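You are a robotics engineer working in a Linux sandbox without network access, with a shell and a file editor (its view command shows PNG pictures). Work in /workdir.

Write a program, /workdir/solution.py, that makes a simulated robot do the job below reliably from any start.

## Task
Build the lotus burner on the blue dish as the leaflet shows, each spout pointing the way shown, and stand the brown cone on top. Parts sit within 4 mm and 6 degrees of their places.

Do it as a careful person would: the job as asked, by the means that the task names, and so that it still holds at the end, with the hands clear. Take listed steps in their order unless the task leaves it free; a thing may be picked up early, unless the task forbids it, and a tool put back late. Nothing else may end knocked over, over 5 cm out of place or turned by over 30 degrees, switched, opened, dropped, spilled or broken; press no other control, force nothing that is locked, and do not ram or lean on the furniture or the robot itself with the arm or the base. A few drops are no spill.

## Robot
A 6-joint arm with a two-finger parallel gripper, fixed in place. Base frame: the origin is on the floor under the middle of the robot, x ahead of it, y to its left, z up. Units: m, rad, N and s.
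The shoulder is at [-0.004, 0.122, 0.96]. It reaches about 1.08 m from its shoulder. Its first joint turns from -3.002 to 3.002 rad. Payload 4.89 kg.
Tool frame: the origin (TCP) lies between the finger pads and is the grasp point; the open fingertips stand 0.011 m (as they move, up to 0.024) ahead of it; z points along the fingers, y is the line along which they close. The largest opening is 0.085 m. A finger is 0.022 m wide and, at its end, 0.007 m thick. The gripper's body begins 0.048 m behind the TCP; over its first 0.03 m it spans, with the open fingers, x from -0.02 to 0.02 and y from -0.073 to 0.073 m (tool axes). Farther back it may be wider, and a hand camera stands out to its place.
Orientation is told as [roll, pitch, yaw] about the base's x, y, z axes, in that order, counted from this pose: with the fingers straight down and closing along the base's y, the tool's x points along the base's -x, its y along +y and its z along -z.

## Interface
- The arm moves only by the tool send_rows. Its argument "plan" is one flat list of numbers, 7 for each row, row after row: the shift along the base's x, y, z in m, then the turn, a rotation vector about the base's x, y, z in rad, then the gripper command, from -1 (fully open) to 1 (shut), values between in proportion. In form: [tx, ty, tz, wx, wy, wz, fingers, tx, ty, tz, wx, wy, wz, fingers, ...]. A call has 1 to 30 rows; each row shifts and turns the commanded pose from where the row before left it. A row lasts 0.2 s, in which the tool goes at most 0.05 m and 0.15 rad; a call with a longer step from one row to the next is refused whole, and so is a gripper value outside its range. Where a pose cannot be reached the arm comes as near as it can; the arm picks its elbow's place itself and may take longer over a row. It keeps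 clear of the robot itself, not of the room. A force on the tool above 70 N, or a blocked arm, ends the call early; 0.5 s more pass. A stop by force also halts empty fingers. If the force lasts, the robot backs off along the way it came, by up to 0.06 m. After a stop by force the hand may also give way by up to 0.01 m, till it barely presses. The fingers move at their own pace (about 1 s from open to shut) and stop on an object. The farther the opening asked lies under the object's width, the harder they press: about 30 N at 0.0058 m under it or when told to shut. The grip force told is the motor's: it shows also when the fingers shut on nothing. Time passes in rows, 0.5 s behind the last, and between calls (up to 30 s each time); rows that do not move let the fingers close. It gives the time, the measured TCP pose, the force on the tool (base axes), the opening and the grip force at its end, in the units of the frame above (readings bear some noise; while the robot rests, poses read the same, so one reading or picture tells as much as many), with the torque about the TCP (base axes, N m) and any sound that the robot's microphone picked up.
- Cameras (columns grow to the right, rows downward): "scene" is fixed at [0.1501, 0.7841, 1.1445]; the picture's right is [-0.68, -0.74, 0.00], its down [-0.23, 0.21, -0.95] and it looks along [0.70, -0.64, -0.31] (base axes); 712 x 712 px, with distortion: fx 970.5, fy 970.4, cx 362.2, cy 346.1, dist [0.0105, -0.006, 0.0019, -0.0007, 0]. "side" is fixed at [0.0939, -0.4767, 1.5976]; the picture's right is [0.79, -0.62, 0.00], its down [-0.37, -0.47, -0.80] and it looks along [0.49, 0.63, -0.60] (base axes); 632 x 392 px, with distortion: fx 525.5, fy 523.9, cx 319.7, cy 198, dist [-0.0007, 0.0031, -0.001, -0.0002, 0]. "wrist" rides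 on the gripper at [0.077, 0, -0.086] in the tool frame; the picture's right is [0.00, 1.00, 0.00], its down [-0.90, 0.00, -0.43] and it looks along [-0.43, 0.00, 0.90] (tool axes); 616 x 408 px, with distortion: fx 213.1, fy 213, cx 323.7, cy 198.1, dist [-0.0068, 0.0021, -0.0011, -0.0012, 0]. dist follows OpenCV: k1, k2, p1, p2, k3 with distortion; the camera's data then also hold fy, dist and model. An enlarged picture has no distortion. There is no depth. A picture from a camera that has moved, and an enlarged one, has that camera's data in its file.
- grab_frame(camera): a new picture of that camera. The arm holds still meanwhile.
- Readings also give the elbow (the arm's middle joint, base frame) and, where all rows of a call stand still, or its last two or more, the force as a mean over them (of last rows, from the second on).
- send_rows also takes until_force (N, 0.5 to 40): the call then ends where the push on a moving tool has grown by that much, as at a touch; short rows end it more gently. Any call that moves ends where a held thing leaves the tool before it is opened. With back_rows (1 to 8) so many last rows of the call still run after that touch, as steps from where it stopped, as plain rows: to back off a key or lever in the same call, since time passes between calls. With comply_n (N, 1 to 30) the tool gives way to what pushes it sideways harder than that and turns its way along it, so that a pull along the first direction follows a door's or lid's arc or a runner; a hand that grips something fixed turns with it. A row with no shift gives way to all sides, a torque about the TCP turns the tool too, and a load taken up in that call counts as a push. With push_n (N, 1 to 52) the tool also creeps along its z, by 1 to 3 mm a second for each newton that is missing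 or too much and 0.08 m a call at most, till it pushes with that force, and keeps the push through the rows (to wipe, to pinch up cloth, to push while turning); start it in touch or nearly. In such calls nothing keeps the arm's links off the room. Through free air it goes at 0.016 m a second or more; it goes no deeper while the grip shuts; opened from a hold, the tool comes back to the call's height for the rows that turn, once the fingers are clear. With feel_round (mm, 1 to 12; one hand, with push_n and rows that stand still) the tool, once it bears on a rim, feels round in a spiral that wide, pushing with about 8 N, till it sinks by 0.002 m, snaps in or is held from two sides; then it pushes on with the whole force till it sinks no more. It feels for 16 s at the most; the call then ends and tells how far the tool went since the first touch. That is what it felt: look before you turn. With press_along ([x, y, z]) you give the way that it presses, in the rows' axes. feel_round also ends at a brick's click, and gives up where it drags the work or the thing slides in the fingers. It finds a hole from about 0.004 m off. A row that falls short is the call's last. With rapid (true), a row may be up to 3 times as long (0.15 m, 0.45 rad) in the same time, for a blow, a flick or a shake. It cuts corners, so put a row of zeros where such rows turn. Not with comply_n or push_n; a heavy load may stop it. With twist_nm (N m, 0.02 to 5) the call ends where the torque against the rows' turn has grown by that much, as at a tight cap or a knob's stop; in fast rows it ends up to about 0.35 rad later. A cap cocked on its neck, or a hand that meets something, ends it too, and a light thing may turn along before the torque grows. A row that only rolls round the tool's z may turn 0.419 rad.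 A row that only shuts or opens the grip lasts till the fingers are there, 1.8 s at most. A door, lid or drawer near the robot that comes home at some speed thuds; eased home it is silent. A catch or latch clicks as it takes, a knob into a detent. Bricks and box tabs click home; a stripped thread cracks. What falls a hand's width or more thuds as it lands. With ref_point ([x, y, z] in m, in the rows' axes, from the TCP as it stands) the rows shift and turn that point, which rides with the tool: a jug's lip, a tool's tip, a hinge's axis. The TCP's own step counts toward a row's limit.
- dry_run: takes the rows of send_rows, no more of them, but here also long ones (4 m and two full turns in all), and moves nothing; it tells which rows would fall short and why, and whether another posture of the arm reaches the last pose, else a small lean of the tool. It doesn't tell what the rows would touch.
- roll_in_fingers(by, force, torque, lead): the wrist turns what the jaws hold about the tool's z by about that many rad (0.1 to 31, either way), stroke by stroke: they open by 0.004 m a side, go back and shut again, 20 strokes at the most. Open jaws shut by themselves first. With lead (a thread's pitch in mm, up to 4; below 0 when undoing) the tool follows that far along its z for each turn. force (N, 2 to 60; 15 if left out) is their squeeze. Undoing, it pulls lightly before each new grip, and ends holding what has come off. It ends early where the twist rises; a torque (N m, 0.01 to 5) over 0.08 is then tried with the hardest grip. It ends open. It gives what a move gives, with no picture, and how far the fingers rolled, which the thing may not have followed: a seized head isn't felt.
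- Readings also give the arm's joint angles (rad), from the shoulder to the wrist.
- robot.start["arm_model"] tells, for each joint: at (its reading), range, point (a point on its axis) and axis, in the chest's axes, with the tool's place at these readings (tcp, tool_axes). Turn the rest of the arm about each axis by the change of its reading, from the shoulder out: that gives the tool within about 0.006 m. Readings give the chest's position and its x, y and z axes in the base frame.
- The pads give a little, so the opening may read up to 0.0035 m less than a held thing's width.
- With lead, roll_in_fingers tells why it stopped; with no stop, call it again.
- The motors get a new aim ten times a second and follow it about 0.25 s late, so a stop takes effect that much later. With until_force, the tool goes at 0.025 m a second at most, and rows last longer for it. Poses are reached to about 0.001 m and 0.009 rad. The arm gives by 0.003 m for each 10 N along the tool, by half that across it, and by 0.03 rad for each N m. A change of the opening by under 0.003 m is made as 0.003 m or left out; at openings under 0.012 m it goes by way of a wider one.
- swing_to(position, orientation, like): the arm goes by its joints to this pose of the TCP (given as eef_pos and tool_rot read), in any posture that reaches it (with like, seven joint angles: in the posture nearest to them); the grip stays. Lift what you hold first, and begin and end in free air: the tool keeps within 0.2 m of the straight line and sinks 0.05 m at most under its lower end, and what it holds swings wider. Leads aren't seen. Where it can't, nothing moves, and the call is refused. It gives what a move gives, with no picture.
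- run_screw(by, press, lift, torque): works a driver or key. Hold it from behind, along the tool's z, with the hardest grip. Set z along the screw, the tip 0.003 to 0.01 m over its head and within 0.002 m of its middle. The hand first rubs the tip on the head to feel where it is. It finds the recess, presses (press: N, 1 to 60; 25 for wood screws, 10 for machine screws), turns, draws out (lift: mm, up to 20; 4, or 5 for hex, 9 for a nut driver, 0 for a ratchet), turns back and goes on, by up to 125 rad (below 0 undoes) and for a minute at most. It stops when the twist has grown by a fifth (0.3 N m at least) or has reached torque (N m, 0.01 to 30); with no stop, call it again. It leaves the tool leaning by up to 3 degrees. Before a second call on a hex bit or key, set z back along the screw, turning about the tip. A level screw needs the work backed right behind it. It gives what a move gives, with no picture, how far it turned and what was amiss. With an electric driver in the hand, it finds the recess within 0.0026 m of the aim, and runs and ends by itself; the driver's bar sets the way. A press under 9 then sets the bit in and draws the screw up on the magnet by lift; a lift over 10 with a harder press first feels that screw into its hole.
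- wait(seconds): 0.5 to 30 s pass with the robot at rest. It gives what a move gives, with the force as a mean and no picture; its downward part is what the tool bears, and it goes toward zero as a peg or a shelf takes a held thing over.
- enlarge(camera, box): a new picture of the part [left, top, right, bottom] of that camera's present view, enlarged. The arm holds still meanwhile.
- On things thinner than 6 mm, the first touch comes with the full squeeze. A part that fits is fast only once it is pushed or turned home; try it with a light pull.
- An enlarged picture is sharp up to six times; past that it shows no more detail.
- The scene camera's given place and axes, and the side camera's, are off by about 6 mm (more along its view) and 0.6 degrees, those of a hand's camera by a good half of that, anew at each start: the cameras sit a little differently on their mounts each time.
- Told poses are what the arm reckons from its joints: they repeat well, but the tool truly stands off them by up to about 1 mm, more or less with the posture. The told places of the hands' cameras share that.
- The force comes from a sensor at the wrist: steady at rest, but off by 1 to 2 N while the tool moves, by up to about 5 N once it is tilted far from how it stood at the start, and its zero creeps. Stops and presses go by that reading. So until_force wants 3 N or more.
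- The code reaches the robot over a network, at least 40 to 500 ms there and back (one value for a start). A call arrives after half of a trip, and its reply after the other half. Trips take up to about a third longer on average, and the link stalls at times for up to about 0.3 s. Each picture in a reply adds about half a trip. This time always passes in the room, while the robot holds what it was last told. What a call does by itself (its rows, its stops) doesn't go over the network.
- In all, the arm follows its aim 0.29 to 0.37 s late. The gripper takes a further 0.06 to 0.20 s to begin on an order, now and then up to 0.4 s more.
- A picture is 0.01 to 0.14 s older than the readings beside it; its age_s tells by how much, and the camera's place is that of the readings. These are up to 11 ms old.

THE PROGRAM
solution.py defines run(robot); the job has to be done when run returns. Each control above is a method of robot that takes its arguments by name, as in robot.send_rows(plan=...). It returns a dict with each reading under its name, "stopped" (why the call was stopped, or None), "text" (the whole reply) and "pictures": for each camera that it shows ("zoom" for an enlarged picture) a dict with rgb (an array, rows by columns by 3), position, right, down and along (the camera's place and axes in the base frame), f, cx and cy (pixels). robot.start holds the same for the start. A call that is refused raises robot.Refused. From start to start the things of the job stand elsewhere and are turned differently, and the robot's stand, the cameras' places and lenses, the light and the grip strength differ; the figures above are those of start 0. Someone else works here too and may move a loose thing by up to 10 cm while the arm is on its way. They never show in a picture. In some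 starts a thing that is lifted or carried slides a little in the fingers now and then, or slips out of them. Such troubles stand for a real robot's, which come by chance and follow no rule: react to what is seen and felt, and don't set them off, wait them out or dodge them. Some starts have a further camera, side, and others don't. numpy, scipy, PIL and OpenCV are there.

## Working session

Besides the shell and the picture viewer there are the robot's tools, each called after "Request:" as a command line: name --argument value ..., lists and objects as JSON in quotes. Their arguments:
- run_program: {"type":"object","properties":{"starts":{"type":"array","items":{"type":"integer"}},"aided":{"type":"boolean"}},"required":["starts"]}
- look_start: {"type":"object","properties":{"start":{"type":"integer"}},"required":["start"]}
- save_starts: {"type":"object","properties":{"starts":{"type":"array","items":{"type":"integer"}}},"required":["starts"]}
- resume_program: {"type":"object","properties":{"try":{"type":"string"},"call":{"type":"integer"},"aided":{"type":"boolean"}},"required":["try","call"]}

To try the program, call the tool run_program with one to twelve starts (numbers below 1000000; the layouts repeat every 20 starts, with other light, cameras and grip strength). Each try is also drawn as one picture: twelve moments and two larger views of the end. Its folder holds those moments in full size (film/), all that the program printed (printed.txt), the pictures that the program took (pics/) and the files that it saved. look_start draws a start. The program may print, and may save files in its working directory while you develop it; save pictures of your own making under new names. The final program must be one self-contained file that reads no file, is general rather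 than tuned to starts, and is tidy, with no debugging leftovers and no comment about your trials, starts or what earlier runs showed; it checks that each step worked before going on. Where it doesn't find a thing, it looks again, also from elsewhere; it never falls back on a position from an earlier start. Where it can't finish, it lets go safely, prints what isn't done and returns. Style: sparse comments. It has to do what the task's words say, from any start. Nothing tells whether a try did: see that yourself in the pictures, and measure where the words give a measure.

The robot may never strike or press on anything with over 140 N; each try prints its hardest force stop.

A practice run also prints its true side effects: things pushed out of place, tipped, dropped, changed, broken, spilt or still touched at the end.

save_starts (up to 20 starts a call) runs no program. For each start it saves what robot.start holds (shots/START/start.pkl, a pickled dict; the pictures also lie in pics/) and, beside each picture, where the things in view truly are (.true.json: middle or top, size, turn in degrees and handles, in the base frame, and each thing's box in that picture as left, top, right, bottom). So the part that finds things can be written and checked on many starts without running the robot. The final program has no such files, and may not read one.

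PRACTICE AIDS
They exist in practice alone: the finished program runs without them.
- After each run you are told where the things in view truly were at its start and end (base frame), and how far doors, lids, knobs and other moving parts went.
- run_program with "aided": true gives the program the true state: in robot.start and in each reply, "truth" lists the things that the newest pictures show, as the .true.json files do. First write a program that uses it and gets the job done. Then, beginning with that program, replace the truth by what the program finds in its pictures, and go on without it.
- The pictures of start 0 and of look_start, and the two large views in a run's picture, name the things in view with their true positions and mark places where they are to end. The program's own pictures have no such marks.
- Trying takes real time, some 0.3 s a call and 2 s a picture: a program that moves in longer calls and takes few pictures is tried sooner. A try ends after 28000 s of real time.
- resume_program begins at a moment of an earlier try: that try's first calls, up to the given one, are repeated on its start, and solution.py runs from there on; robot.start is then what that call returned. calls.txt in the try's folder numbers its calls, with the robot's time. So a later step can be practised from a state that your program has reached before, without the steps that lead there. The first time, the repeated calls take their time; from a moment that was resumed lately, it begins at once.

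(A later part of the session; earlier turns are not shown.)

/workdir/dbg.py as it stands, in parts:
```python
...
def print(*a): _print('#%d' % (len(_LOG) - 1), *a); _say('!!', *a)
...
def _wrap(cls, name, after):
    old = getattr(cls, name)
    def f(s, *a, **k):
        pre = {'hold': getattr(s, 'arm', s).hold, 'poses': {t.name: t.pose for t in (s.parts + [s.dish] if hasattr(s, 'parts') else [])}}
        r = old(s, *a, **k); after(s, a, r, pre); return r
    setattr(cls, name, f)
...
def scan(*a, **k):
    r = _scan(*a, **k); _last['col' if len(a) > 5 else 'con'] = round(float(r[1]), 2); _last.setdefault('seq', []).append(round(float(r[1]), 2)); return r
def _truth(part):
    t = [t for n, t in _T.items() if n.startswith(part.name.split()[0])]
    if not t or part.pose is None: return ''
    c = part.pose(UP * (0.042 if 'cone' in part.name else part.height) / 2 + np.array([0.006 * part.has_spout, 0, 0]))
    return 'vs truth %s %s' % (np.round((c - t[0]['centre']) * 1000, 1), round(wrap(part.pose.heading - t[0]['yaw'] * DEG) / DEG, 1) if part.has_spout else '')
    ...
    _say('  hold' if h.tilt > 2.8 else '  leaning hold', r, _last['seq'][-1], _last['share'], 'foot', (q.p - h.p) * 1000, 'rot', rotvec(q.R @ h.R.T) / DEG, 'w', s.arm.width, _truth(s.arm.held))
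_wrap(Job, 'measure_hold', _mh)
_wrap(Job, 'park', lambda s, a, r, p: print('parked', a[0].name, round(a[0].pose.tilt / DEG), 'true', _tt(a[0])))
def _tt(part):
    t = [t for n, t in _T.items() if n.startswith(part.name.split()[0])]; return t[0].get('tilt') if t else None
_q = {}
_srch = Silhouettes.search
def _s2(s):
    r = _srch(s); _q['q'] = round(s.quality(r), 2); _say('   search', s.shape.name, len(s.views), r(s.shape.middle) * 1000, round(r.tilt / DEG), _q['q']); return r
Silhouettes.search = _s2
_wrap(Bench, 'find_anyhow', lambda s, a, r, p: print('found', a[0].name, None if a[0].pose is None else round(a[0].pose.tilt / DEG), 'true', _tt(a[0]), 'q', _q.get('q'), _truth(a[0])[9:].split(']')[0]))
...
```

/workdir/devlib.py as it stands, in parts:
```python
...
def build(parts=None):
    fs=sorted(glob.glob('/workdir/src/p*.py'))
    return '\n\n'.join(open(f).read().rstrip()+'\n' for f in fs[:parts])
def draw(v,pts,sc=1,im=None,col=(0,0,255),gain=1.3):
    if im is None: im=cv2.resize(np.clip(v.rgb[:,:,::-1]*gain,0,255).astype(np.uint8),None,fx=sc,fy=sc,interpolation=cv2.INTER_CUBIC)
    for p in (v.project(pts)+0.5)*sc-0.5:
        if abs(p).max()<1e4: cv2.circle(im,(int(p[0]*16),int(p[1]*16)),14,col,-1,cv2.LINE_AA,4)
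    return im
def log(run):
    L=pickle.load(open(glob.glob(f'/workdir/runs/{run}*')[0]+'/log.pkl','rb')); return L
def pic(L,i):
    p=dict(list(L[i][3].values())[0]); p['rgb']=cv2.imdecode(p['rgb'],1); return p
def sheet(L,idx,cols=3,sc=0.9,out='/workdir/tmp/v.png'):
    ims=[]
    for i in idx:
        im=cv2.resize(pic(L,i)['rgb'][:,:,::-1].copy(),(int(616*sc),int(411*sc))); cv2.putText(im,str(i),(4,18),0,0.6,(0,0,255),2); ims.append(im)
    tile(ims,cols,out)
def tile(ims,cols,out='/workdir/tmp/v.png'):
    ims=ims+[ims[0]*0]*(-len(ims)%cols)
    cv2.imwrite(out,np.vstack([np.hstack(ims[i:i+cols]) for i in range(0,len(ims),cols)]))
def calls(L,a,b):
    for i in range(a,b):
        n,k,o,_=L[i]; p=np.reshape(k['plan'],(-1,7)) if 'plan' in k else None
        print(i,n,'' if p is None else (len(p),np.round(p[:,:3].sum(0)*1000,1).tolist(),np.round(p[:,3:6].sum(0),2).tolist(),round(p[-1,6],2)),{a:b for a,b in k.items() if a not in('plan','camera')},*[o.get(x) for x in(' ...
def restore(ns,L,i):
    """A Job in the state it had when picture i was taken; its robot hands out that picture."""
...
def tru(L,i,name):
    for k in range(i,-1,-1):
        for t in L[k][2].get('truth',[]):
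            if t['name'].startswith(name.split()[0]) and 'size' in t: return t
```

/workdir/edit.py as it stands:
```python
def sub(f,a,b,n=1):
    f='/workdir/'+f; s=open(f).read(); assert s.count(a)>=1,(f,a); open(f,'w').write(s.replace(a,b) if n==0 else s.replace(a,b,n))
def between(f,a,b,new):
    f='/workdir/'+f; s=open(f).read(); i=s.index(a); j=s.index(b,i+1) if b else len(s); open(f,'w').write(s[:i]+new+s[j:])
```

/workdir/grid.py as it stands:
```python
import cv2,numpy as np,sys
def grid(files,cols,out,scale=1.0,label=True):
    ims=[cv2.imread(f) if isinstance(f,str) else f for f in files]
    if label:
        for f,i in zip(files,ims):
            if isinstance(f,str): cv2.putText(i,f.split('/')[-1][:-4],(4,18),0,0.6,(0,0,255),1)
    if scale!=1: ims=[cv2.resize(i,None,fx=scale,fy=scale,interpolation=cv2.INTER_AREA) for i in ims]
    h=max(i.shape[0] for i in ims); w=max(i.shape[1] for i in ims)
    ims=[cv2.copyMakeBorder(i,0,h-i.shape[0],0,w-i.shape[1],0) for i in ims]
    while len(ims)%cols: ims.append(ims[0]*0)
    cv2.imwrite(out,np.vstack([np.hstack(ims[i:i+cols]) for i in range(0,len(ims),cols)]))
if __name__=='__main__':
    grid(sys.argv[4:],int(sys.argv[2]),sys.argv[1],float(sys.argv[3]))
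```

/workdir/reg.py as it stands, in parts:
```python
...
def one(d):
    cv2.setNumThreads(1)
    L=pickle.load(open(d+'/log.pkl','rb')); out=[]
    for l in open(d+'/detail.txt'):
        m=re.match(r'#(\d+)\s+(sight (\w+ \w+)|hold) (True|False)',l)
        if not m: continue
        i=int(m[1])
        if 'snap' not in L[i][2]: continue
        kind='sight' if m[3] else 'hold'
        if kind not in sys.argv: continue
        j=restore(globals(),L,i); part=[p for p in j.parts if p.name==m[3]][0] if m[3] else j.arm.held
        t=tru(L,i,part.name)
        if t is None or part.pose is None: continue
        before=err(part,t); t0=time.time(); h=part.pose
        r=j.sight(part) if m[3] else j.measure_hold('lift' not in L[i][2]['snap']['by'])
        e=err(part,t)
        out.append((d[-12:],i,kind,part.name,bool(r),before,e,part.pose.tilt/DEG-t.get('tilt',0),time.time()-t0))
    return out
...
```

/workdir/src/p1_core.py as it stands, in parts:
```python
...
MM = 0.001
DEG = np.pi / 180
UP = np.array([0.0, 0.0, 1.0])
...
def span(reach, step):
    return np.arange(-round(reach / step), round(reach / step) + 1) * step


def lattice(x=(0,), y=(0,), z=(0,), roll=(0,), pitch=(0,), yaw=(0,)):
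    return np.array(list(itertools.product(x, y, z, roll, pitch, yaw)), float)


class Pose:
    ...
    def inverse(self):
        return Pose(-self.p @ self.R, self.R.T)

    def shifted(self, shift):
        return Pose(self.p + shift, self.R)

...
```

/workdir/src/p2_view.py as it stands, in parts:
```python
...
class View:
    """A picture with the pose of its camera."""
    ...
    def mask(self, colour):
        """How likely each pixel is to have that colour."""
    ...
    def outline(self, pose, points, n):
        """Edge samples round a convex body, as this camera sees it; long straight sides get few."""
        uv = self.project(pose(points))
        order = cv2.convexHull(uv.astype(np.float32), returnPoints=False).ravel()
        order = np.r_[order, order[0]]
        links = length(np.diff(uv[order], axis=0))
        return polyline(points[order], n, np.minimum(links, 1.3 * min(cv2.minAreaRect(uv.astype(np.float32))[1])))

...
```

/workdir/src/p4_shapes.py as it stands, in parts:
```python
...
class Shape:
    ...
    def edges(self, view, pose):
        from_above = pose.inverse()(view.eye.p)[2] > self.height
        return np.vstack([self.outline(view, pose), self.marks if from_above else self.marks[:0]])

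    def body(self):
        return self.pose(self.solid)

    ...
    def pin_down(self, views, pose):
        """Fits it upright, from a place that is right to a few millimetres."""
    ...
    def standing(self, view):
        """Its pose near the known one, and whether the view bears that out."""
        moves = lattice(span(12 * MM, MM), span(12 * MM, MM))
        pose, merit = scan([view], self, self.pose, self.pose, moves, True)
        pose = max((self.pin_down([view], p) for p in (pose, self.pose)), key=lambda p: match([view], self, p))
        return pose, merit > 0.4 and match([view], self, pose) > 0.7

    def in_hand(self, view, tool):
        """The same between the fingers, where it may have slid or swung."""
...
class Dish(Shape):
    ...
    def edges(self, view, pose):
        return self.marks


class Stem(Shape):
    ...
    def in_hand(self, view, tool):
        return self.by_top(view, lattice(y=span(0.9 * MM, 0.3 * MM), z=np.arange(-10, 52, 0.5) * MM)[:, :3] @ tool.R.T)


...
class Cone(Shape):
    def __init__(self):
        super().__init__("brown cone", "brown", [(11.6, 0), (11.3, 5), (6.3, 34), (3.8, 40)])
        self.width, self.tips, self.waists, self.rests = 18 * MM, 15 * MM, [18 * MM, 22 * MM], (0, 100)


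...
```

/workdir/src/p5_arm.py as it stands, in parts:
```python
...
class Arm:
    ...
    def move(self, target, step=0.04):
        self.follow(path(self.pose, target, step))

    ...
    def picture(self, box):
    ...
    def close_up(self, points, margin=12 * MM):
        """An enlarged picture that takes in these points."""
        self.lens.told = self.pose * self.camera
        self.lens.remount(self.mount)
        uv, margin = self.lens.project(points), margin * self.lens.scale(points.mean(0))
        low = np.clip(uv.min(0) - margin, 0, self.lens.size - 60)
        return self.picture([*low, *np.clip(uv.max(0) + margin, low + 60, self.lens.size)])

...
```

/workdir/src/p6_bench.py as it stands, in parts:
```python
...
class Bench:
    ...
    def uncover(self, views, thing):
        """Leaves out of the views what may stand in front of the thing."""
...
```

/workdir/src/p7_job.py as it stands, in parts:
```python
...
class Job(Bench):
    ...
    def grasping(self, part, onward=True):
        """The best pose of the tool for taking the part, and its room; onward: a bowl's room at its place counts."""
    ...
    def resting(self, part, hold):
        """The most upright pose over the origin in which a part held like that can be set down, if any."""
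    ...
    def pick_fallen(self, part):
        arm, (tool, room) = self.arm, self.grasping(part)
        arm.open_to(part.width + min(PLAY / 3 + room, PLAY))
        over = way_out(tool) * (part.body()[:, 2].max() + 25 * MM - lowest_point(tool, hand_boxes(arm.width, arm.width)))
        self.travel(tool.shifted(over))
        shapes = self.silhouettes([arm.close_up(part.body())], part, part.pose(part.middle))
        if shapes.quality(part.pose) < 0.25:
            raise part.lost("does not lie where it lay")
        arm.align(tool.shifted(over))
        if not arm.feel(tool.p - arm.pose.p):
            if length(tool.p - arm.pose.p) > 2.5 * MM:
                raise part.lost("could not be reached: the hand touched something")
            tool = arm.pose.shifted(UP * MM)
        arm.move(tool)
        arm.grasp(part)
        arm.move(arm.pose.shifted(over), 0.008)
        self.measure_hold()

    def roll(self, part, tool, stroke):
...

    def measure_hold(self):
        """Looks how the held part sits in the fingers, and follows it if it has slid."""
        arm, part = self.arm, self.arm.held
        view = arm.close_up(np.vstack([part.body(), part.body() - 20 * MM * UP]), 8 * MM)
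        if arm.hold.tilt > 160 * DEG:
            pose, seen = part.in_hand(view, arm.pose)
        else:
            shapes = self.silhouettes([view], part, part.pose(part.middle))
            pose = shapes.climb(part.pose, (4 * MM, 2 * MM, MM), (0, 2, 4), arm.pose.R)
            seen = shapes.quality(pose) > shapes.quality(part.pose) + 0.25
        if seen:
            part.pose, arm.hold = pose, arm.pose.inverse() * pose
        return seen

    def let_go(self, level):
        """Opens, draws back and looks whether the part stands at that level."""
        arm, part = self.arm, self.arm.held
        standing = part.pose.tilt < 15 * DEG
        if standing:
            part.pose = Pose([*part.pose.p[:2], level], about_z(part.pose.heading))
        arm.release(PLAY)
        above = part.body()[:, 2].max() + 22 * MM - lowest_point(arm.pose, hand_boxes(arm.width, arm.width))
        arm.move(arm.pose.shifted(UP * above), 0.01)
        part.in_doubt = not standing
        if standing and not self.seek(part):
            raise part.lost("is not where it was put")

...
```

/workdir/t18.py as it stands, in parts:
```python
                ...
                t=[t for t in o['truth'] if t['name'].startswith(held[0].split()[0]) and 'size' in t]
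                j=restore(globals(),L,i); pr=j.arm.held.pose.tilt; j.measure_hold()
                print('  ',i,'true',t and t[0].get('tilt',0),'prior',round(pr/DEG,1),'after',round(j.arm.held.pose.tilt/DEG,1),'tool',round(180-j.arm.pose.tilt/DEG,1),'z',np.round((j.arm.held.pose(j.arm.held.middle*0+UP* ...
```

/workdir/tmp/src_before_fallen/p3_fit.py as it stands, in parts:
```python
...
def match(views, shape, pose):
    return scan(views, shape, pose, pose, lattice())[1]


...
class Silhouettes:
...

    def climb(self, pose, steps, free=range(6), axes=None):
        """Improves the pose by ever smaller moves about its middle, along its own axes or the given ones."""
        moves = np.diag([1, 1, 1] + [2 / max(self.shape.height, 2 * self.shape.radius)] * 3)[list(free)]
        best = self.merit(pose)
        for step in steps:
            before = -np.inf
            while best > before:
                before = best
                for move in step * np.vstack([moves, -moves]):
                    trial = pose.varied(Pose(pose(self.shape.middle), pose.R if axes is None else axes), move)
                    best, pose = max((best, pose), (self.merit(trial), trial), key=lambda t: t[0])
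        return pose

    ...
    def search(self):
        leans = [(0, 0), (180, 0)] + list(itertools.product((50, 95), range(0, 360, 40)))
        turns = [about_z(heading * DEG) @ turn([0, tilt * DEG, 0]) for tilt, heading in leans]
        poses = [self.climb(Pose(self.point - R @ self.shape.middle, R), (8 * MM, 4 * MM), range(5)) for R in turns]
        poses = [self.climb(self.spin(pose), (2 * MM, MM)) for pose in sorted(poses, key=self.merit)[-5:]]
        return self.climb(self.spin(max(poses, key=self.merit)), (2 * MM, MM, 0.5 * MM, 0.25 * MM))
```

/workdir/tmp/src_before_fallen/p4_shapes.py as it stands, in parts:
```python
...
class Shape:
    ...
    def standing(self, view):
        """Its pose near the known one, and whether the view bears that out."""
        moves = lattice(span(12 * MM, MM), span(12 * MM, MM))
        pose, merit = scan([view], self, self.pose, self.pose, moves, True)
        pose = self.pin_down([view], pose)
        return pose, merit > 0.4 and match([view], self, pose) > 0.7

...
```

```bash
cd /workdir && grep -n '' runs/014_start136/detail.txt | sed -n 18,48p | cut -c1-170; python3 - <<'E'
from devlib import *
L=log('014'); calls(L,104,124)
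idx=[i for i in list(range(102,126))+list(range(165,194)) if L[i][3]]; print(idx); sheet(L,idx[:9],3,0.8)
E
```

```text
18:#50   sight short stem True 0.26 0.94 [0.23 0.17] 0.0 vs truth [-0.   0.4  0.2] 
19:#52   sight short stem True 0.26 0.9 [-0.52 -0.11] 0.0 vs truth [-0.5  0.3  0.2] 
20:#52 survey [('med', [798.0, 139.0]), ('lon', [684.0, 410.0]), ('gre', [653.0, -16.0]), ('yel', [615.0, 101.0]), ('pin', [747.0, 105.0]), ('bro', [531.0, 353.0])] ['lea
21:#53 grasp medium stem None room -1000.0
22:#63 !! the medium stem lay cornered and has to be found anew
23:#91   sight medium stem False 0.13 0.0 [ 1.6 12. ] 0.0 vs truth [-65.5  38.2  44.2] 
24:#93   sight medium stem False 0.13 0.0 [-11.6  10. ] 0.0 vs truth [-65.5  38.2  44.2] 
25:#95   sight medium stem False 0.13 0.16 [ 0.8  -9.83] 0.0 vs truth [-65.5  38.2  44.2] 
26:#95    search medium stem 8 [782.29 179.71 743.29] 80 0.36
27:#95    search medium stem 7 [780.79 178.37 746.72] 86 0.33
28:#95    search medium stem 6 [784.89 180.52 738.95] 76 0.32
29:#95    search medium stem 8 [783.05 180.31 741.16] 98 0.35
30:#95    search medium stem 5 [775.01 169.51 757.19] 50 0.34
31:#95    search medium stem 6 [782.11 172.9  744.98] 64 0.39
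32:#95    search medium stem 5 [781.95 177.29 743.62] 59 0.38
33:#95    search medium stem 6 [781.38 172.83 744.58] 116 0.38
34:#95    search medium stem 4 [763.56 173.11 775.43] 50 0.39
35:#95    search medium stem 3 [765.81 191.24 769.52] 136 0.36
36:#101    search medium stem 3 [780.58 178.12 744.63] 91 0.84
37:#101 !! found medium stem 89 true 90 q 0.84 [-0.4  0.1  0.5
38:#101 survey [('med', [784.0, 137.0]), ('lon', [684.0, 410.0]), ('gre', [654.0, -16.0]), ('yel', [615.0, 101.0]), ('pin', [747.0, 105.0]), ('bro', [531.0, 353.0])] ['le
39:#102 grasp medium stem ('yaw', -85, 'lean', 34, 'in part', 55) room 0.3
40:#102 grasp medium stem ('yaw', -85, 'lean', 34, 'in part', 55) room 0.3
41:#114 !! hold medium stem True [ 6.78  0.   10.65] [ 0.    8.38 -0.  ]
42:#114   leaning hold True 0.13 0.16 foot [ 6.78  0.   10.65] rot [ 0.    8.38 -0.  ] w 0.012 vs truth [-0.1 -0.6 -5.8] 
43:#119   feel False [  34.49 -217.2   -10.59] F [-0.7, 0.2, 1.0]
44:#120 !! heard: thud
45:#124   sight medium stem False 0.13 0.19 [-12.07  -1.95] 0.0 vs truth [ 7.  37.  35.2] 
46:#126   sight medium stem False 0.13 0.12 [ -4.29 -11.79] 0.0 vs truth [ 7.  37.  35.2] 
47:#128   sight medium stem False 0.13 0.31 [ 1.09 11.47] 0.0 vs truth [ 7.  37.  35.2] 
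48:#128 !! the medium stem is not where it was put
104 send_rows (1, [0.0, 0.0, 0.0], [0.0, 0.0, 0.0], np.float64(0.62)) {} 364.5 [0.7686, 0.1491, 0.9461] [-0.5, -0.3, -0.8] 0.016 0.1 None
105 send_rows (30, [11.0, 35.7, 0.0], [-1.09, -0.34, -3.03], np.float64(0.62)) {} 371.4 [0.7804, 0.1843, 0.9462] [-0.6, -0.3, 0.4] 0.016 0.2 None
106 send_rows (5, [0.4, 1.2, -142.3], [-0.03, -0.06, -0.09], np.float64(0.62)) {} 373.3 [0.7811, 0.1858, 0.8036] [-0.3, 0.5, 0.6] 0.016 0.0 None
107 enlarge  {'box': [296, 109, 356, 230]} None
108 send_rows (1, [-1.2, 0.2, 0.2], [0.0, 0.0, 0.0], np.float64(0.62)) {} 374.8 [0.7797, 0.1861, 0.8038] [-0.3, 0.4, 0.6] 0.016 0.1 None
109 send_rows (13, [0.2, -0.1, -36.2], [0.0, 0.0, 0.0], np.float64(0.62)) {'until_force': 4} 378.2 [0.7801, 0.1863, 0.768] [-0.4, 0.0, 1.1] 0.016 0.1 None
110 send_rows (1, [-0.2, -0.3, -0.4], [0.0, -0.0, -0.01], np.float64(0.62)) {} 379.3 [0.7796, 0.1859, 0.7673] [-0.3, -0.1, 1.2] 0.016 0.0 None
111 send_rows (1, [0.0, 0.0, 0.0], [0.0, 0.0, 0.0], np.float64(1.0)) {} 380.7 [0.7795, 0.1857, 0.7671] [-0.1, 0.3, 0.9] 0.012 38.2 None
112 send_rows (1, [0.0, 0.0, 0.0], [0.0, 0.0, 0.0], np.float64(1.0)) {} 381.8 [0.7795, 0.1857, 0.7671] [-0.2, 0.2, 0.7] 0.012 37.7 None
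113 send_rows (5, [0.0, 0.0, 36.2], [0.0, 0.0, 0.0], np.float64(1.0)) {} 383.6 [0.7794, 0.1859, 0.8034] [0.1, 0.0, -0.1] 0.012 38.0 None
114 enlarge  {'box': [302, 138, 362, 270]} None
115 send_rows (30, [-17.7, -119.4, 40.1], [-0.07, 1.45, 1.58], np.float64(1.0)) {} 391.3 [0.7627, 0.0667, 0.8433] [-0.4, 0.4, 0.2] 0.012 38.3 None
116 send_rows (7, [-6.2, -42.2, -6.6], [0.05, 0.57, 0.5], np.float64(1.0)) {} 393.5 [0.757, 0.0252, 0.8369] [-0.5, 0.1, 0.4] 0.012 37.9 None
117 send_rows (2, [-1.5, -0.9, -20.0], [-0.0, -0.0, 0.01], np.float64(1.0)) {} 394.8 [0.7551, 0.0241, 0.817] [-0.7, 0.2, 0.4] 0.012 37.4 None
118 send_rows (17, [0.0, 0.0, -32.0], [0.0, 0.0, 0.0], np.float64(1.0)) {'until_force': 4} 398.7 [0.7554, 0.0241, 0.7923] [-0.6, 0.1, 0.9] 0.012 38.4 stopped in row 16: the force on the tool changed by as much as was asked; the commanded pose now lies on the row's line, as far along as the tool got
119 wait  {'seconds': 0.5} 399.9 [0.7554, 0.0241, 0.7923] [-0.7, 0.2, 1.0] 0.012 38.3 None
120 send_rows (1, [0.0, 0.0, 0.0], [0.0, 0.0, 0.0], np.float64(0.44)) {} 401.2 [0.7553, 0.0241, 0.7923] [-0.6, 0.3, 0.8] 0.0243 0.0 None
121 send_rows (1, [0.0, 0.0, 0.0], [0.0, 0.0, 0.0], np.float64(0.44)) {} 402.2 [0.7553, 0.0241, 0.7923] [-0.5, 0.2, 0.6] 0.0243 0.1 None
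122 send_rows (8, [0.0, 0.0, 76.3], [0.0, 0.0, 0.0], np.float64(0.44)) {} 404.7 [0.755, 0.0244, 0.8683] [-0.6, 0.1, 0.1] 0.0243 0.2 None
123 send_rows (17, [33.4, -24.7, 22.0], [0.68, -0.68, -1.19], np.float64(0.44)) {} 409.1 [0.7889, 0.0002, 0.8897] [-0.7, 0.1, -0.1] 0.0243 0.1 None
[107, 114, 124, 170, 180, 192]
```

View /workdir/tmp/v.png

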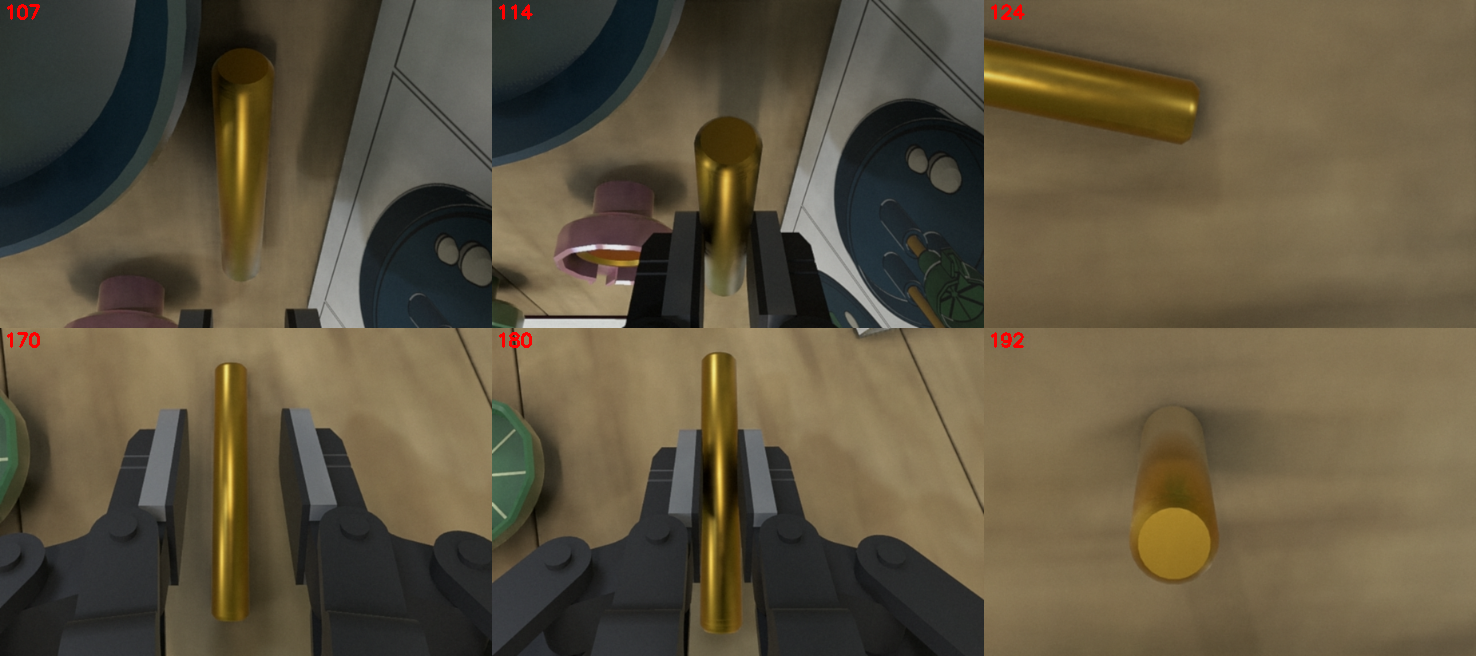

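```bash
cd /workdir && grep -h 'leaning hold' runs/01[234]*/detail.txt | cut -c1-150 | head -30; python3 - <<'E'
from edit import *
between('src/p7_job.py','    def measure_hold','    def let_go','''    def measure_hold(self):
        """Looks how the held part sits in the fingers, and follows it if it has slid."""
        arm, part = self.arm, self.arm.held
        pose, seen = part.in_hand(arm.close_up(np.vstack([part.body(), part.body() - 20 * MM * UP]), 8 * MM), arm.pose)
        if seen:
            part.pose, arm.hold = pose, arm.pose.inverse() * pose
        return seen

''')
sub('src/p7_job.py','''        arm.move(arm.pose.shifted(over), 0.008)
        self.measure_hold()
''','''        arm.move(arm.pose.shifted(over), 0.008)
''')
sub('src/p3_fit.py','''    def climb(self, pose, steps, free=range(6), axes=None):
        """Improves the pose by ever smaller moves about its middle, along its own axes or the given ones."""
        moves = np.diag([1, 1, 1] + [2 / max(self.shape.height, 2 * self.shape.radius)] * 3)[list(free)]''','''    def climb(self, pose, steps, freedoms=6):
        """Improves the pose by ever smaller moves about its middle."""
        moves = np.diag([1, 1, 1] + [2 / max(self.shape.height, 2 * self.shape.radius)] * 3)[:freedoms]''')
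sub('src/p3_fit.py','pose.R if axes is None else axes','pose.R')
sub('src/p3_fit.py','(8 * MM, 4 * MM), range(5))','(8 * MM, 4 * MM), 5)')
sub('reg.py',"j.measure_hold('lift' not in L[i][2]['snap']['by'])",'j.measure_hold()')
sub('dbg.py',"_wrap(Job, 'measure_hold', _mh)","""_wrap(Job, 'measure_hold', _mh)
_lg = Job.let_go
def _lg2(s, level):
    part = s.arm.held
    if s.arm.hold.tilt < 2.8:
        s.arm.close_up(part.body()); print('before letting go', part.name, 'tilt', round(part.pose.tilt / DEG), 'true', _tt(part), _truth(part))
    return _lg(s, level)
Job.let_go = _lg2
_wrap(Job, 'pick_fallen', lambda s, a, r, p: (s.arm.close_up(a[0].body()), print('lifted', a[0].name, 'tilt', round(a[0].pose.tilt / DEG), 'true', _tt(a[0]), _truth(a[0]), 'waist', round(a[0].pose.inverse()(s.arm.pose([0, 0, 0.018]))[2] * 1000))))""")
E
python3 mk.py; (python3 reg.py 013 010 sight hold > tmp/reg.txt 2>&1 &)
```

```text
#130   leaning hold False 0.15 0.12 foot [0. 0. 0.] rot [0. 0. 0.] w 0.0117 vs truth [ 0.1  0.3 -1.5] 
#245   leaning hold True 0.97 0.23 foot [8.47 0.   6.  ] rot [ 0.    5.83 -0.  ] w 0.012 vs truth [-1.  -0.8 -4.9] 
#311   leaning hold False 0.97 0.25 foot [0. 0. 0.] rot [0. 0. 0.] w 0.012 vs truth [-0.1  0.2 -0.5] 
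#463   leaning hold False 0.49 0.22 foot [0. 0. 0.] rot [0. 0. 0.] w 0.0576 vs truth [-0.1 -0.9  0.2] 0.3
#281   leaning hold True 0.9 0.15 foot [-4.7  -0.    2.95] rot [-0.   -2.79 -0.  ] w 0.0121 vs truth [ 4.3  2.2 -1.4] 
#49   leaning hold True 0.67 0.99 foot [1.3  0.   4.69] rot [ 0.   -7.47 -0.  ] w 0.0116 vs truth [-1.   0.7 -4.1] 
#55   leaning hold False 0.67 0.99 foot [0. 0. 0.] rot [0. 0. 0.] w 0.0116 vs truth [-1.   1.1 -4.8] 
#60   leaning hold False 0.67 0.99 foot [0. 0. 0.] rot [0. 0. 0.] w 0.0116 vs truth [-1.4  1.  -5. ] 
#133   leaning hold True 0.23 0.53 foot [2.25 0.   6.98] rot [0.   7.47 0.  ] w 0.012 vs truth [ 0.4 -3.2 -4.2] 
#114   leaning hold True 0.13 0.16 foot [ 6.78  0.   10.65] rot [ 0.    8.38 -0.  ] w 0.012 vs truth [-0.1 -0.6 -5.8] 
#180   leaning hold False 0.2 0.16 foot [0. 0. 0.] rot [0. 0. 0.] w 0.012 vs truth [0.2 0.5 0.4] 
```

Request:
resume_program --try "012_start131" --call 80 --aided true

```text
start 131: the program ran to its end; ended at 786 s after 412 calls; force stops 0; side effects: none; picture: runs/015_start131/film.png
truly, at the start (base frame, m): short brass stem middle [0.582, 0.135, 0.763], turned -53.0 degrees; green leaf bowl middle [0.648, 0.037, 0.755], turned 62.0 degrees; medium brass stem middle [0.69, 0.352, 0.781], turned 90.0 degrees; yellow leaf bowl middle [0.712, -0.075, 0.755], turned -84.0 degrees; long brass stem middle [0.735, 0.352, 0.799], turned 90.0 degrees; pink leaf bowl middle [0.609, 0.313, 0.755], turned -172.0 degrees; brown smoke-fall cone middle [0.561, 0.186, 0.761], turned -150.0 degrees
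truly, at the end (base frame, m): short brass stem middle [0.716, 0.183, 0.772], turned -54.0 degrees; green leaf bowl middle [0.711, 0.184, 0.796], turned 163.0 degrees; medium brass stem middle [0.755, 0.157, 0.79], turned -32.0 degrees; yellow leaf bowl middle [0.751, 0.16, 0.832], turned 147.0 degrees; long brass stem middle [0.76, 0.204, 0.808], turned 91.0 degrees; pink leaf bowl middle [0.76, 0.199, 0.868], turned -95.0 degrees; brown smoke-fall cone middle [0.76, 0.204, 0.892], turned -150.0 degrees; blue pond dish middle [0.726, 0.187, 0.754], turned -90.0 degrees; burner leaflet middle [0.937, 0.181, 0.873], turned -90.0 degrees
truly, parts that move: sampler box lid flap turns from 90 (shut) to 0 (open) degrees: 0 at the start, 0 to 0 on the way, 0 at the end; sampler box lid turns from 90 (shut) to 0 (open) degrees: 0 at the start, 0 to 0 on the way, 0 at the end; sampler box left lid wing turns from 90 (shut) to 0 (open) degrees: 0 at the start, 0 to 0 on the way, 0 at the end; sampler box right lid wing turns from 90 (shut) to 0 (open) degrees: 0 at the start, 0 to 0 on the way, 0 at the end; sampler box back wall turns from 90 (shut) to 0 (open) degrees: -0 at the start, -0 to -0 on the way, -0 at the end; sampler box left back ear turns from 90 (shut) to 0 (open) degrees: 0 at the start, 0 to 0 on the way, 0 at the end; sampler box right back ear turns from 90 (shut) to 0 (open) degrees: 0 at the start, 0 to 0 on the way, 0 at the end; sampler box left side turns from 90 (shut) to 0 (open) degrees: 0 at the start, 0 to 0 on the way, 0 at the end
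#48 found medium stem 88 true 90 q 0.55 [0.6 0.9 1. 
#55 in the way of medium stem : short stem
#78 parked short stem 0 true 0
#90 lifted medium stem tilt 88 true 90 vs truth [0.4 1.4 1.3]  waist 51
#95 before letting go medium stem tilt 90 true 92 vs truth [0.9 1.2 1. ] 
#98 parked medium stem 90 true 90
#135 found medium stem 90 true 90 q 0.8 [-0.3  0.6 -0.2
#148 lifted medium stem tilt 90 true 90 vs truth [ 0.8  0.6 -0.6]  waist 38
#154 before letting go medium stem tilt 0 true 0 vs truth [-0.7 -0.3 -0.8] 
#159 parked medium stem 0 true 0
#409 The burner is built.
#409 TRUE sho 0.0, med 0.0, lon 0.0, gre 1.1/1, yel 1.0/1, pin 1.2/1, bro 0.0
#409 cpu 63 calls 410
```

Request:
resume_program --try "012_start133" --call 363 --aided true

```text
start 133: the program ran to its end; ended at 776 s after 104 calls; force stops 0; side effects: none; picture: runs/016_start133/film.png
truly, at the start (base frame, m): short brass stem middle [0.649, 0.12, 0.763], turned -154.0 degrees; green leaf bowl middle [0.642, -0.179, 0.755], turned 57.0 degrees; medium brass stem middle [0.727, 0.256, 0.781], turned 88.0 degrees; yellow leaf bowl middle [0.616, 0.23, 0.755], turned -128.0 degrees; long brass stem middle [0.772, 0.254, 0.799], turned 88.0 degrees; pink leaf bowl middle [0.789, -0.097, 0.755], turned -113.0 degrees; brown smoke-fall cone middle [0.612, -0.011, 0.761], turned 62.0 degrees; blue pond dish middle [0.756, 0.09, 0.754], turned -92.0 degrees
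truly, at the end (base frame, m): short brass stem middle [0.602, 0.085, 0.763], turned -177.0 degrees; green leaf bowl middle [0.642, -0.179, 0.755], turned 57.0 degrees; medium brass stem middle [0.791, 0.077, 0.765], turned -103.0 degrees; yellow leaf bowl middle [0.616, 0.23, 0.755], turned -128.0 degrees; long brass stem middle [0.775, 0.077, 0.755], turned 117.0 degrees; pink leaf bowl middle [0.789, -0.097, 0.755], turned -113.0 degrees; brown smoke-fall cone middle [0.612, -0.011, 0.761], turned 62.0 degrees; blue pond dish middle [0.756, 0.09, 0.754], turned -92.0 degrees
truly, parts that move: sampler box lid flap turns from 90 (shut) to 0 (open) degrees: 0 at the start, 0 to 0 on the way, 0 at the end; sampler box lid turns from 90 (shut) to 0 (open) degrees: 0 at the start, 0 to 0 on the way, 0 at the end; sampler box left lid wing turns from 90 (shut) to 0 (open) degrees: 0 at the start, 0 to 0 on the way, 0 at the end; sampler box right lid wing turns from 90 (shut) to 0 (open) degrees: 0 at the start, 0 to 0 on the way, 0 at the end; sampler box back wall turns from 90 (shut) to 0 (open) degrees: -0 at the start, -0 to -0 on the way, -0 at the end; sampler box left back ear turns from 90 (shut) to 0 (open) degrees: 0 at the start, 0 to 0 on the way, 0 at the end; sampler box right back ear turns from 90 (shut) to 0 (open) degrees: 0 at the start, 0 to 0 on the way, 0 at the end; sampler box left side turns from 90 (shut) to 0 (open) degrees: 0 at the start, 0 to 0 on the way, 0 at the end
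#48 found long stem 90 true 90 q 0.54 [ 1.1 -0.1  0.7
#60 found medium stem 76 true 74 q 0.42 [-9.8  1.4  2.5
#67 in the way of medium stem : short stem
#90 parked short stem 0 true 0
#91 the hand has no room to take the medium stem
#93 the hand has no room to take the medium stem
#95 the hand has no room to take the medium stem
#97 the hand has no room to take the medium stem
#101 Not done: short stem, medium stem, long stem, green bowl, yellow bowl, pink bowl, brown cone
#101 TRUE sho 144.2, med 31.6 tilt 74, lon 62.3 tilt 90, gre 287.8/-103, yel 246.1/88, pin 227.0/-15, bro 250.4
#101 cpu 52 calls 102
```

```bash
cd /workdir && cat tmp/reg.txt | cut -c1-170; grep -n 'grasp\|search' runs/016_start133/detail.txt | tail -22 | cut -c1-130; cat > t22.py <<'E'
from devlib import *
import time
exec(build())
L=log('016'); k=[k for k in range(91,len(L)) if L[k][3]][0]
j=restore(globals(),L,k)
ims=[]
for i in (44,46,48,56,58,60):
    if not L[i][3]: continue
    v=View(pic(L,i),j.arm.mount); im=None
    for p,c in zip(j.parts[1:3],((0,0,255),(0,255,0))): im=draw(v,p.pose(v.outline(p.pose,p.hull,80)[:,:3]),1,im,c)
    ims.append(cv2.resize(im,None,fx=0.85,fy=0.85))
tile(ims,3)
for p in j.parts[1:3]: print(p.name,j.dish.pose.inverse()(p.pose([[0,0,0],[0,0,p.height]]))*1000, tru(L,k,p.name))
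E
python3 t22.py
```

```text
013_start121 165 sight yellow bowl False before [-54.7  13.5   0. ] -2 after [-54.7  13.5   0. ] -2.0 dtilt 0.0
013_start121 179 sight yellow bowl False before [ 66.2 246.7  77. ] 179 after [ 66.2 246.7  77. ] 178.9 dtilt 0.0
013_start121 181 sight yellow bowl False before [ 66.2 246.7  77. ] 179 after [ 66.2 246.7  77. ] 178.9 dtilt 0.0
013_start121 183 sight yellow bowl False before [ 66.2 246.7  77. ] 179 after [ 66.2 246.7  77. ] 178.9 dtilt 0.0
013_start122 109 hold long stem True before [0.7 0.3 2.3] 0 after [0.8 0.1 2.8] 0.0 dtilt 0.0
013_start126 78 sight short stem False before [-5.3 13.5 16.7] 0 after [-5.3 13.5 16.7] 0.0 dtilt -90.0
013_start126 80 sight short stem False before [-5.3 13.5 16.7] 0 after [-5.3 13.5 16.7] 0.0 dtilt -90.0
013_start126 82 sight short stem False before [-5.3 13.5 16.7] 0 after [-5.3 13.5 16.7] 0.0 dtilt -90.0
013_start126 108 sight short stem False before [130.9  60.   25.7] 0 after [130.9  60.   25.7] 0.0 dtilt -90.0
013_start126 110 sight short stem False before [130.9  60.   25.7] 0 after [130.9  60.   25.7] 0.0 dtilt -90.0
013_start126 112 sight short stem False before [130.9  60.   25.7] 0 after [130.9  60.   25.7] 0.0 dtilt -90.0
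013_start126 143 sight short stem True before [-6.4 -1.9 -0.3] 0 after [-1.3  0.4 -0.3] 0.0 dtilt -180.0
013_start126 148 sight short stem True before [-1.3  0.4 -0.3] 0 after [-1.3  0.4 -0.3] 0.0 dtilt -180.0
013_start126 153 sight short stem True before [-1.3  0.4 -0.3] 0 after [-1.3  0.  -0.3] 0.0 dtilt -180.0
013_start126 159 hold short stem True before [-2.  -0.8 -0.3] 0 after [-2.  -0.2  0.7] 0.0 dtilt -180.0
013_start126 162 hold short stem True before [-1.5 -0.8  1. ] 0 after [-1.5 -0.8  0.5] 0.0 dtilt -179.7
013_start126 164 hold short stem True before [-0.7 -0.2 -0.1] 0 after [-0.7  0.1 -0.6] 0.0 dtilt -178.6
013_start126 167 hold short stem True before [-0.9 -0.5 -0.9] 0 after [-0.9 -0.8  0.1] 0.0 dtilt -179.8
013_start126 174 sight short stem True before [-0.7 -0.7 -0.3] 0 after [-1.  -0.7 -0.3] 0.0 dtilt -180.0
013_start126 189 hold medium stem True before [-0.1 -1.5  5.7] 0 after [-0.1 -0.6  4.7] 0.0 dtilt 0.2
013_start126 258 sight short stem True before [-1.2 -0.9 -0.3] 0 after [-0.8 -0.7 -0.3] 0.0 dtilt -180.0
013_start126 277 sight yellow bowl False before [ 55.  -13.4  -0.3] 0 after [ 55.  -13.4  -0.3] 0.5 dtilt 0.0
013_start126 291 sight yellow bowl False before [149.7 116.   76.7] -21 after [149.7 116.   76.7] -21.3 dtilt 0.0
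013_start126 293 sight yellow bowl False before [149.7 116.   76.7] -21 after [149.7 116.   76.7] -21.3 dtilt 0.0
013_start126 295 sight yellow bowl False before [149.7 116.   76.7] -21 after [149.7 116.   76.7] -21.3 dtilt 0.0
013_start126 422 hold brown cone True before [-1.5 -1.6  0.7] 0 after [-1.5 -1.9  0.1] 0.0 dtilt -3.0
013_start129 268 sight pink bowl True before [-0.6 -0.8 -0.1] 0 after [-1.3 -1.1 -0.1] -4.0 dtilt 0.0
010_start123 210 sight pink bowl False before [-31.   43.1   0.1] 142 after [-31.   43.1   0.1] 142.1 dtilt 0.0
010_start123 284 hold brown cone True before [-0.2 -1.4  1.4] 0 after [-0.5 -1.9  2. ] 0.0 dtilt 0.4
010_start127 158 sight yellow bowl False before [ 57.6 -13.7   0.3] -132 after [ 57.6 -13.7   0.3] -132.2 dtilt 0.0
010_start128 273 hold brown cone True before [0.4 0.8 3.2] 0 after [0.5 0.8 2.7] 0.0 dtilt -0.9
010_start128 280 sight brown cone True before [-0.2  1.2  1. ] 0 after [-0.4 -3.   1. ] 0.0 dtilt 0.0
010_start129 84 sight medium stem True before [-6.5  6.3 -0.1] 0 after [-7.3  6.4 -0.1] 0.0 dtilt 0.0
010_start129 87 sight medium stem True before [-16.3  12.3  -0.1] 0 after [-18.6  13.9  -0.1] 0.0 dtilt 0.0
010_start129 91 sight medium stem False before [-18.7  13.6  -0.1] 0 after [-18.7  13.6  -0.1] 0.0 dtilt 0.0
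sight stem 158 pos med/95 [0.73 1.51] yaw [0. 0.] tilt [0. 0.] t 0.02
sight bowl 163 pos med/95 [1.06 1.93] yaw [0.28 0.81] tilt [0. 0.] t 0.47
sight cone 46 pos med/95 [1.38 2.3 ] yaw [0. 0.] tilt [0. 0.] t 0.12
hold stem 159 pos med/95 [0.97 1.87] yaw [0. 0.] tilt [0.2 1. ] t 0.01
hold bowl 146 pos med/95 [1.12 1.81] yaw [0.37 0.85] tilt [0.39 0.87] t 1.0
hold cone 45 pos med/95 [1.5  2.63] yaw [0. 0.] tilt [0.56 1.71] t 0.07
21:#54    search medium stem 9 [780.76  80.35 768.43] 109 0.32
22:#54    search medium stem 9 [781.39  80.92 768.52] 72 0.32
23:#54    search medium stem 6 [781.14  79.48 768.72] 73 0.36
24:#54    search medium stem 9 [781.93  80.35 767.48] 109 0.32
25:#54    search medium stem 8 [780.13  80.72 768.54] 111 0.33
26:#60    search medium stem 3 [781.21  80.45 768.48] 76 0.42
32:#67 grasp medium stem None room -1000.0
33:#67 grasp long stem None room -1000.0
34:#67 grasp short stem ('yaw', -25, 'lean', 0, 'in part', 0) room 0.9
36:#69 grasp short stem ('yaw', -25, 'lean', 0, 'in part', 0) room 0.9
44:#91 grasp medium stem None room -1000.0
45:#91 grasp long stem None room -1000.0
46:#91 grasp long stem None room -1000.0
48:#93 grasp medium stem None room -1000.0
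49:#93 grasp long stem None room -1000.0
50:#93 grasp long stem None room -1000.0
52:#95 grasp medium stem None room -1000.0
53:#95 grasp long stem None room -1000.0
54:#95 grasp long stem None room -1000.0
56:#97 grasp medium stem None room -1000.0
57:#97 grasp long stem None room -1000.0
58:#97 grasp long stem None room -1000.0
medium stem [[  5.37 -13.92  37.95]
 [ 11.17  65.41  18.02]] {'name': 'medium brass stem', 'centre': [0.791, 0.077, 0.765], 'size': [0.012, 0.012, 0.082], 'yaw': -103.0, 'tilt': 74, 'foot_top_z': [0.747, 0.784]}
long stem [[ 39.45 -31.49  14.88]
 [-15.43  72.97  15.51]] {'name': 'long brass stem', 'centre': [0.775, 0.077, 0.755], 'size': [0.012, 0.012, 0.118], 'yaw': 117.0, 'tilt': 90, 'foot_top_z': [0.747, 0.763]}
```

View /workdir/tmp/v.png

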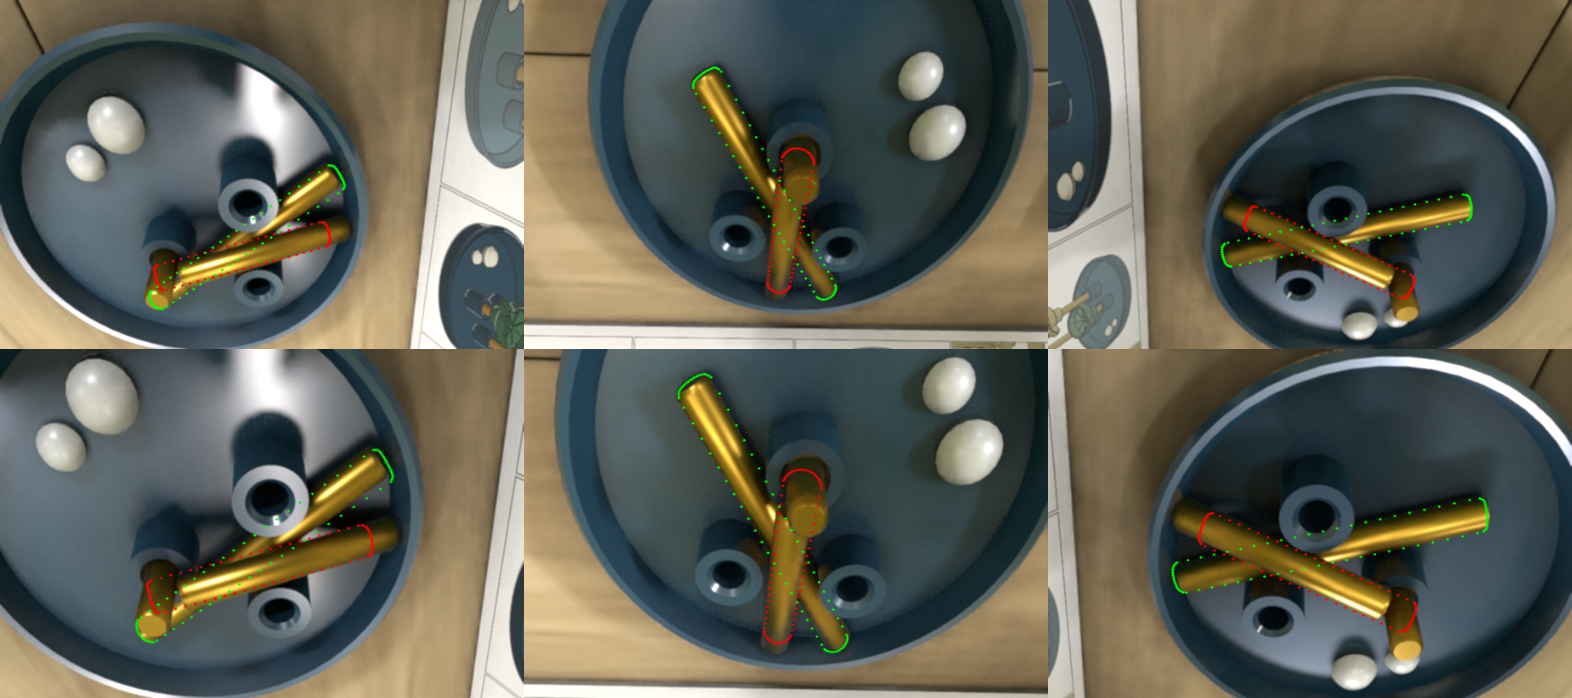

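```bash
cd /workdir && python3 - <<'E'
from edit import *
sub('src/p4_shapes.py','''        pose = max((self.pin_down([view], p) for p in (pose, self.pose)), key=lambda p: match([view], self, p))
''','''        pose = self.pin_down([view], pose)
''')
sub('src/p4_shapes.py','[18 * MM, 22 * MM], (0, 100)','np.arange(18, 39, 4) * MM, (0, 100)')
E
cat > t23.py <<'E'
from devlib import *
import time
exec(build())
L=log('012_start132'); ims=[]
for i in (674,733,795,983):
    k=[k for k in range(i+1,len(L)) if L[k][3]][0]
    j=restore(globals(),L,k); part=j.parts[-1]
    t0=time.time(); tool,room=j.grasping(part); t1=time.time()
    print(i,round(part.pose.tilt/DEG),'room',round(room*1000,1),'t',round(t1-t0),tool and ('lean',round(180-tool.tilt/DEG),'at',part.pose.inverse()(tool.p+tool.axis*0.018)*1000,'rest',round(j.resting(part,tool.inverse()*part.pose).tilt/DEG)))
for i in (668,670,672,674):
    if L[i][3]:
        k=[k for k in range(675,len(L)) if L[k][3]][0]; j=restore(globals(),L,k); part=j.parts[-1]
        v=View(pic(L,i),j.arm.mount); ims.append(cv2.resize(draw(v,part.pose(v.outline(part.pose,part.hull,60)[:,:3])),None,fx=0.65,fy=0.65))
tile(ims,4)
E
python3 t23.py; python3 reg.py 013 010 008 sight | grep -v False | grep -v 'dtilt -180' | cut -c1-170
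```

```text
674 77 room 2.0 t 2 ('lean', 53, 'at', array([-2.16, -0.78, 39.26]), 'rest', 0)
733 82 room 1.7 t 2 ('lean', 53, 'at', array([-7.15, -2.87, 35.77]), 'rest', 0)
795 81 room 1.8 t 2 ('lean', 37, 'at', array([-0.63, -0.02, 38.63]), 'rest', 0)
983 90 room 0.5 t 1 ('lean', 51, 'at', array([-7.59, -0.01, 34.82]), 'rest', 0)
010_start128 280 sight brown cone True before [-0.2  1.2  1. ] 0 after [-0.4 -3.   1. ] 0.0 dtilt 0.0
010_start129 84 sight medium stem True before [-6.5  6.3 -0.1] 0 after [-7.3  6.4 -0.1] 0.0 dtilt 0.0
010_start129 87 sight medium stem True before [-16.3  12.3  -0.1] 0 after [-18.6  13.9  -0.1] 0.0 dtilt 0.0
sight stem 254 pos med/95 [0.81 1.59] yaw [0. 0.] tilt [0. 0.] t 0.02
sight bowl 249 pos med/95 [1.03 1.87] yaw [0.29 0.85] tilt [0. 0.] t 0.3
sight cone 70 pos med/95 [1.2 2.4] yaw [0. 0.] tilt [0. 0.] t 0.11
```

View /workdir/tmp/v.png

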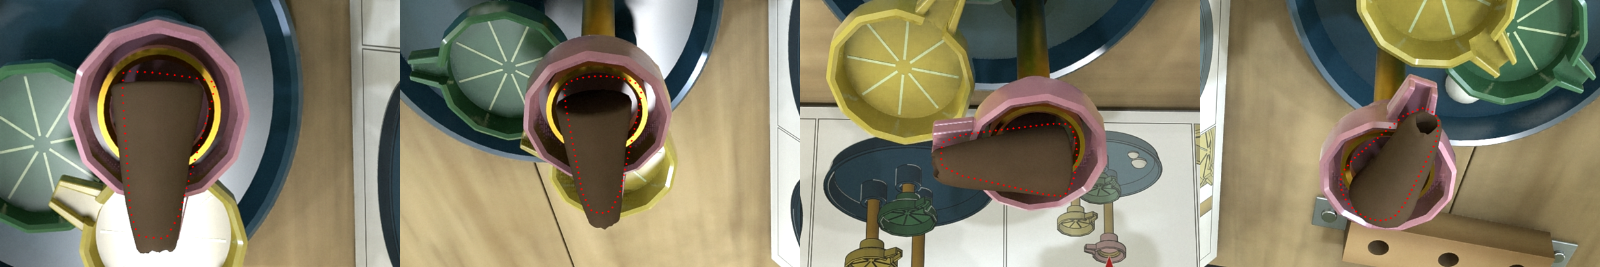

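```bash
cd /workdir && cat > t20.py <<'E'
from devlib import *
exec(build())
L=log('010_start128'); ims=[]
for i in (280,):
    j=restore(globals(),L,i); v=j.arm.picture([0]*4); part=j.parts[-1]
    im=draw(v,part.pose(part.edges(v,part.pose)[:,:3]),1)
    j.uncover([v],part)
    moves = lattice(span(12 * MM, MM), span(12 * MM, MM))
    p,m=scan([v],part,part.pose,part.pose,moves,True); q=part.pin_down([v],p); r=part.pin_down([v],part.pose)
    print(i,m,(p.p-part.pose.p)*1000,(q.p-part.pose.p)*1000,(r.p-part.pose.p)*1000,[(round(scan([v],part,x,x,lattice(),True)[1],2),round(match([v],part,x),2)) for x in (part.pose,q,r)])
    im=draw(v,q(part.edges(v,q)[:,:3]),1,im,(0,255,0))
    m=(np.dstack([v.mask('brown'),v.hidden,v.mask('wood')])*255).astype(np.uint8)
    ims+=[im,m]
tile(ims,2)
E
python3 t20.py
```

```text
280 0.8704935908317566 [ 1. -3.  0.] [-0.18 -4.12  0.  ] [ 0.36 -1.74  0.  ] [(np.float64(0.59), np.float64(0.83)), (np.float64(0.76), np.float64(0.9)), (np.float64(0.76), np.float64(0.9))]
```

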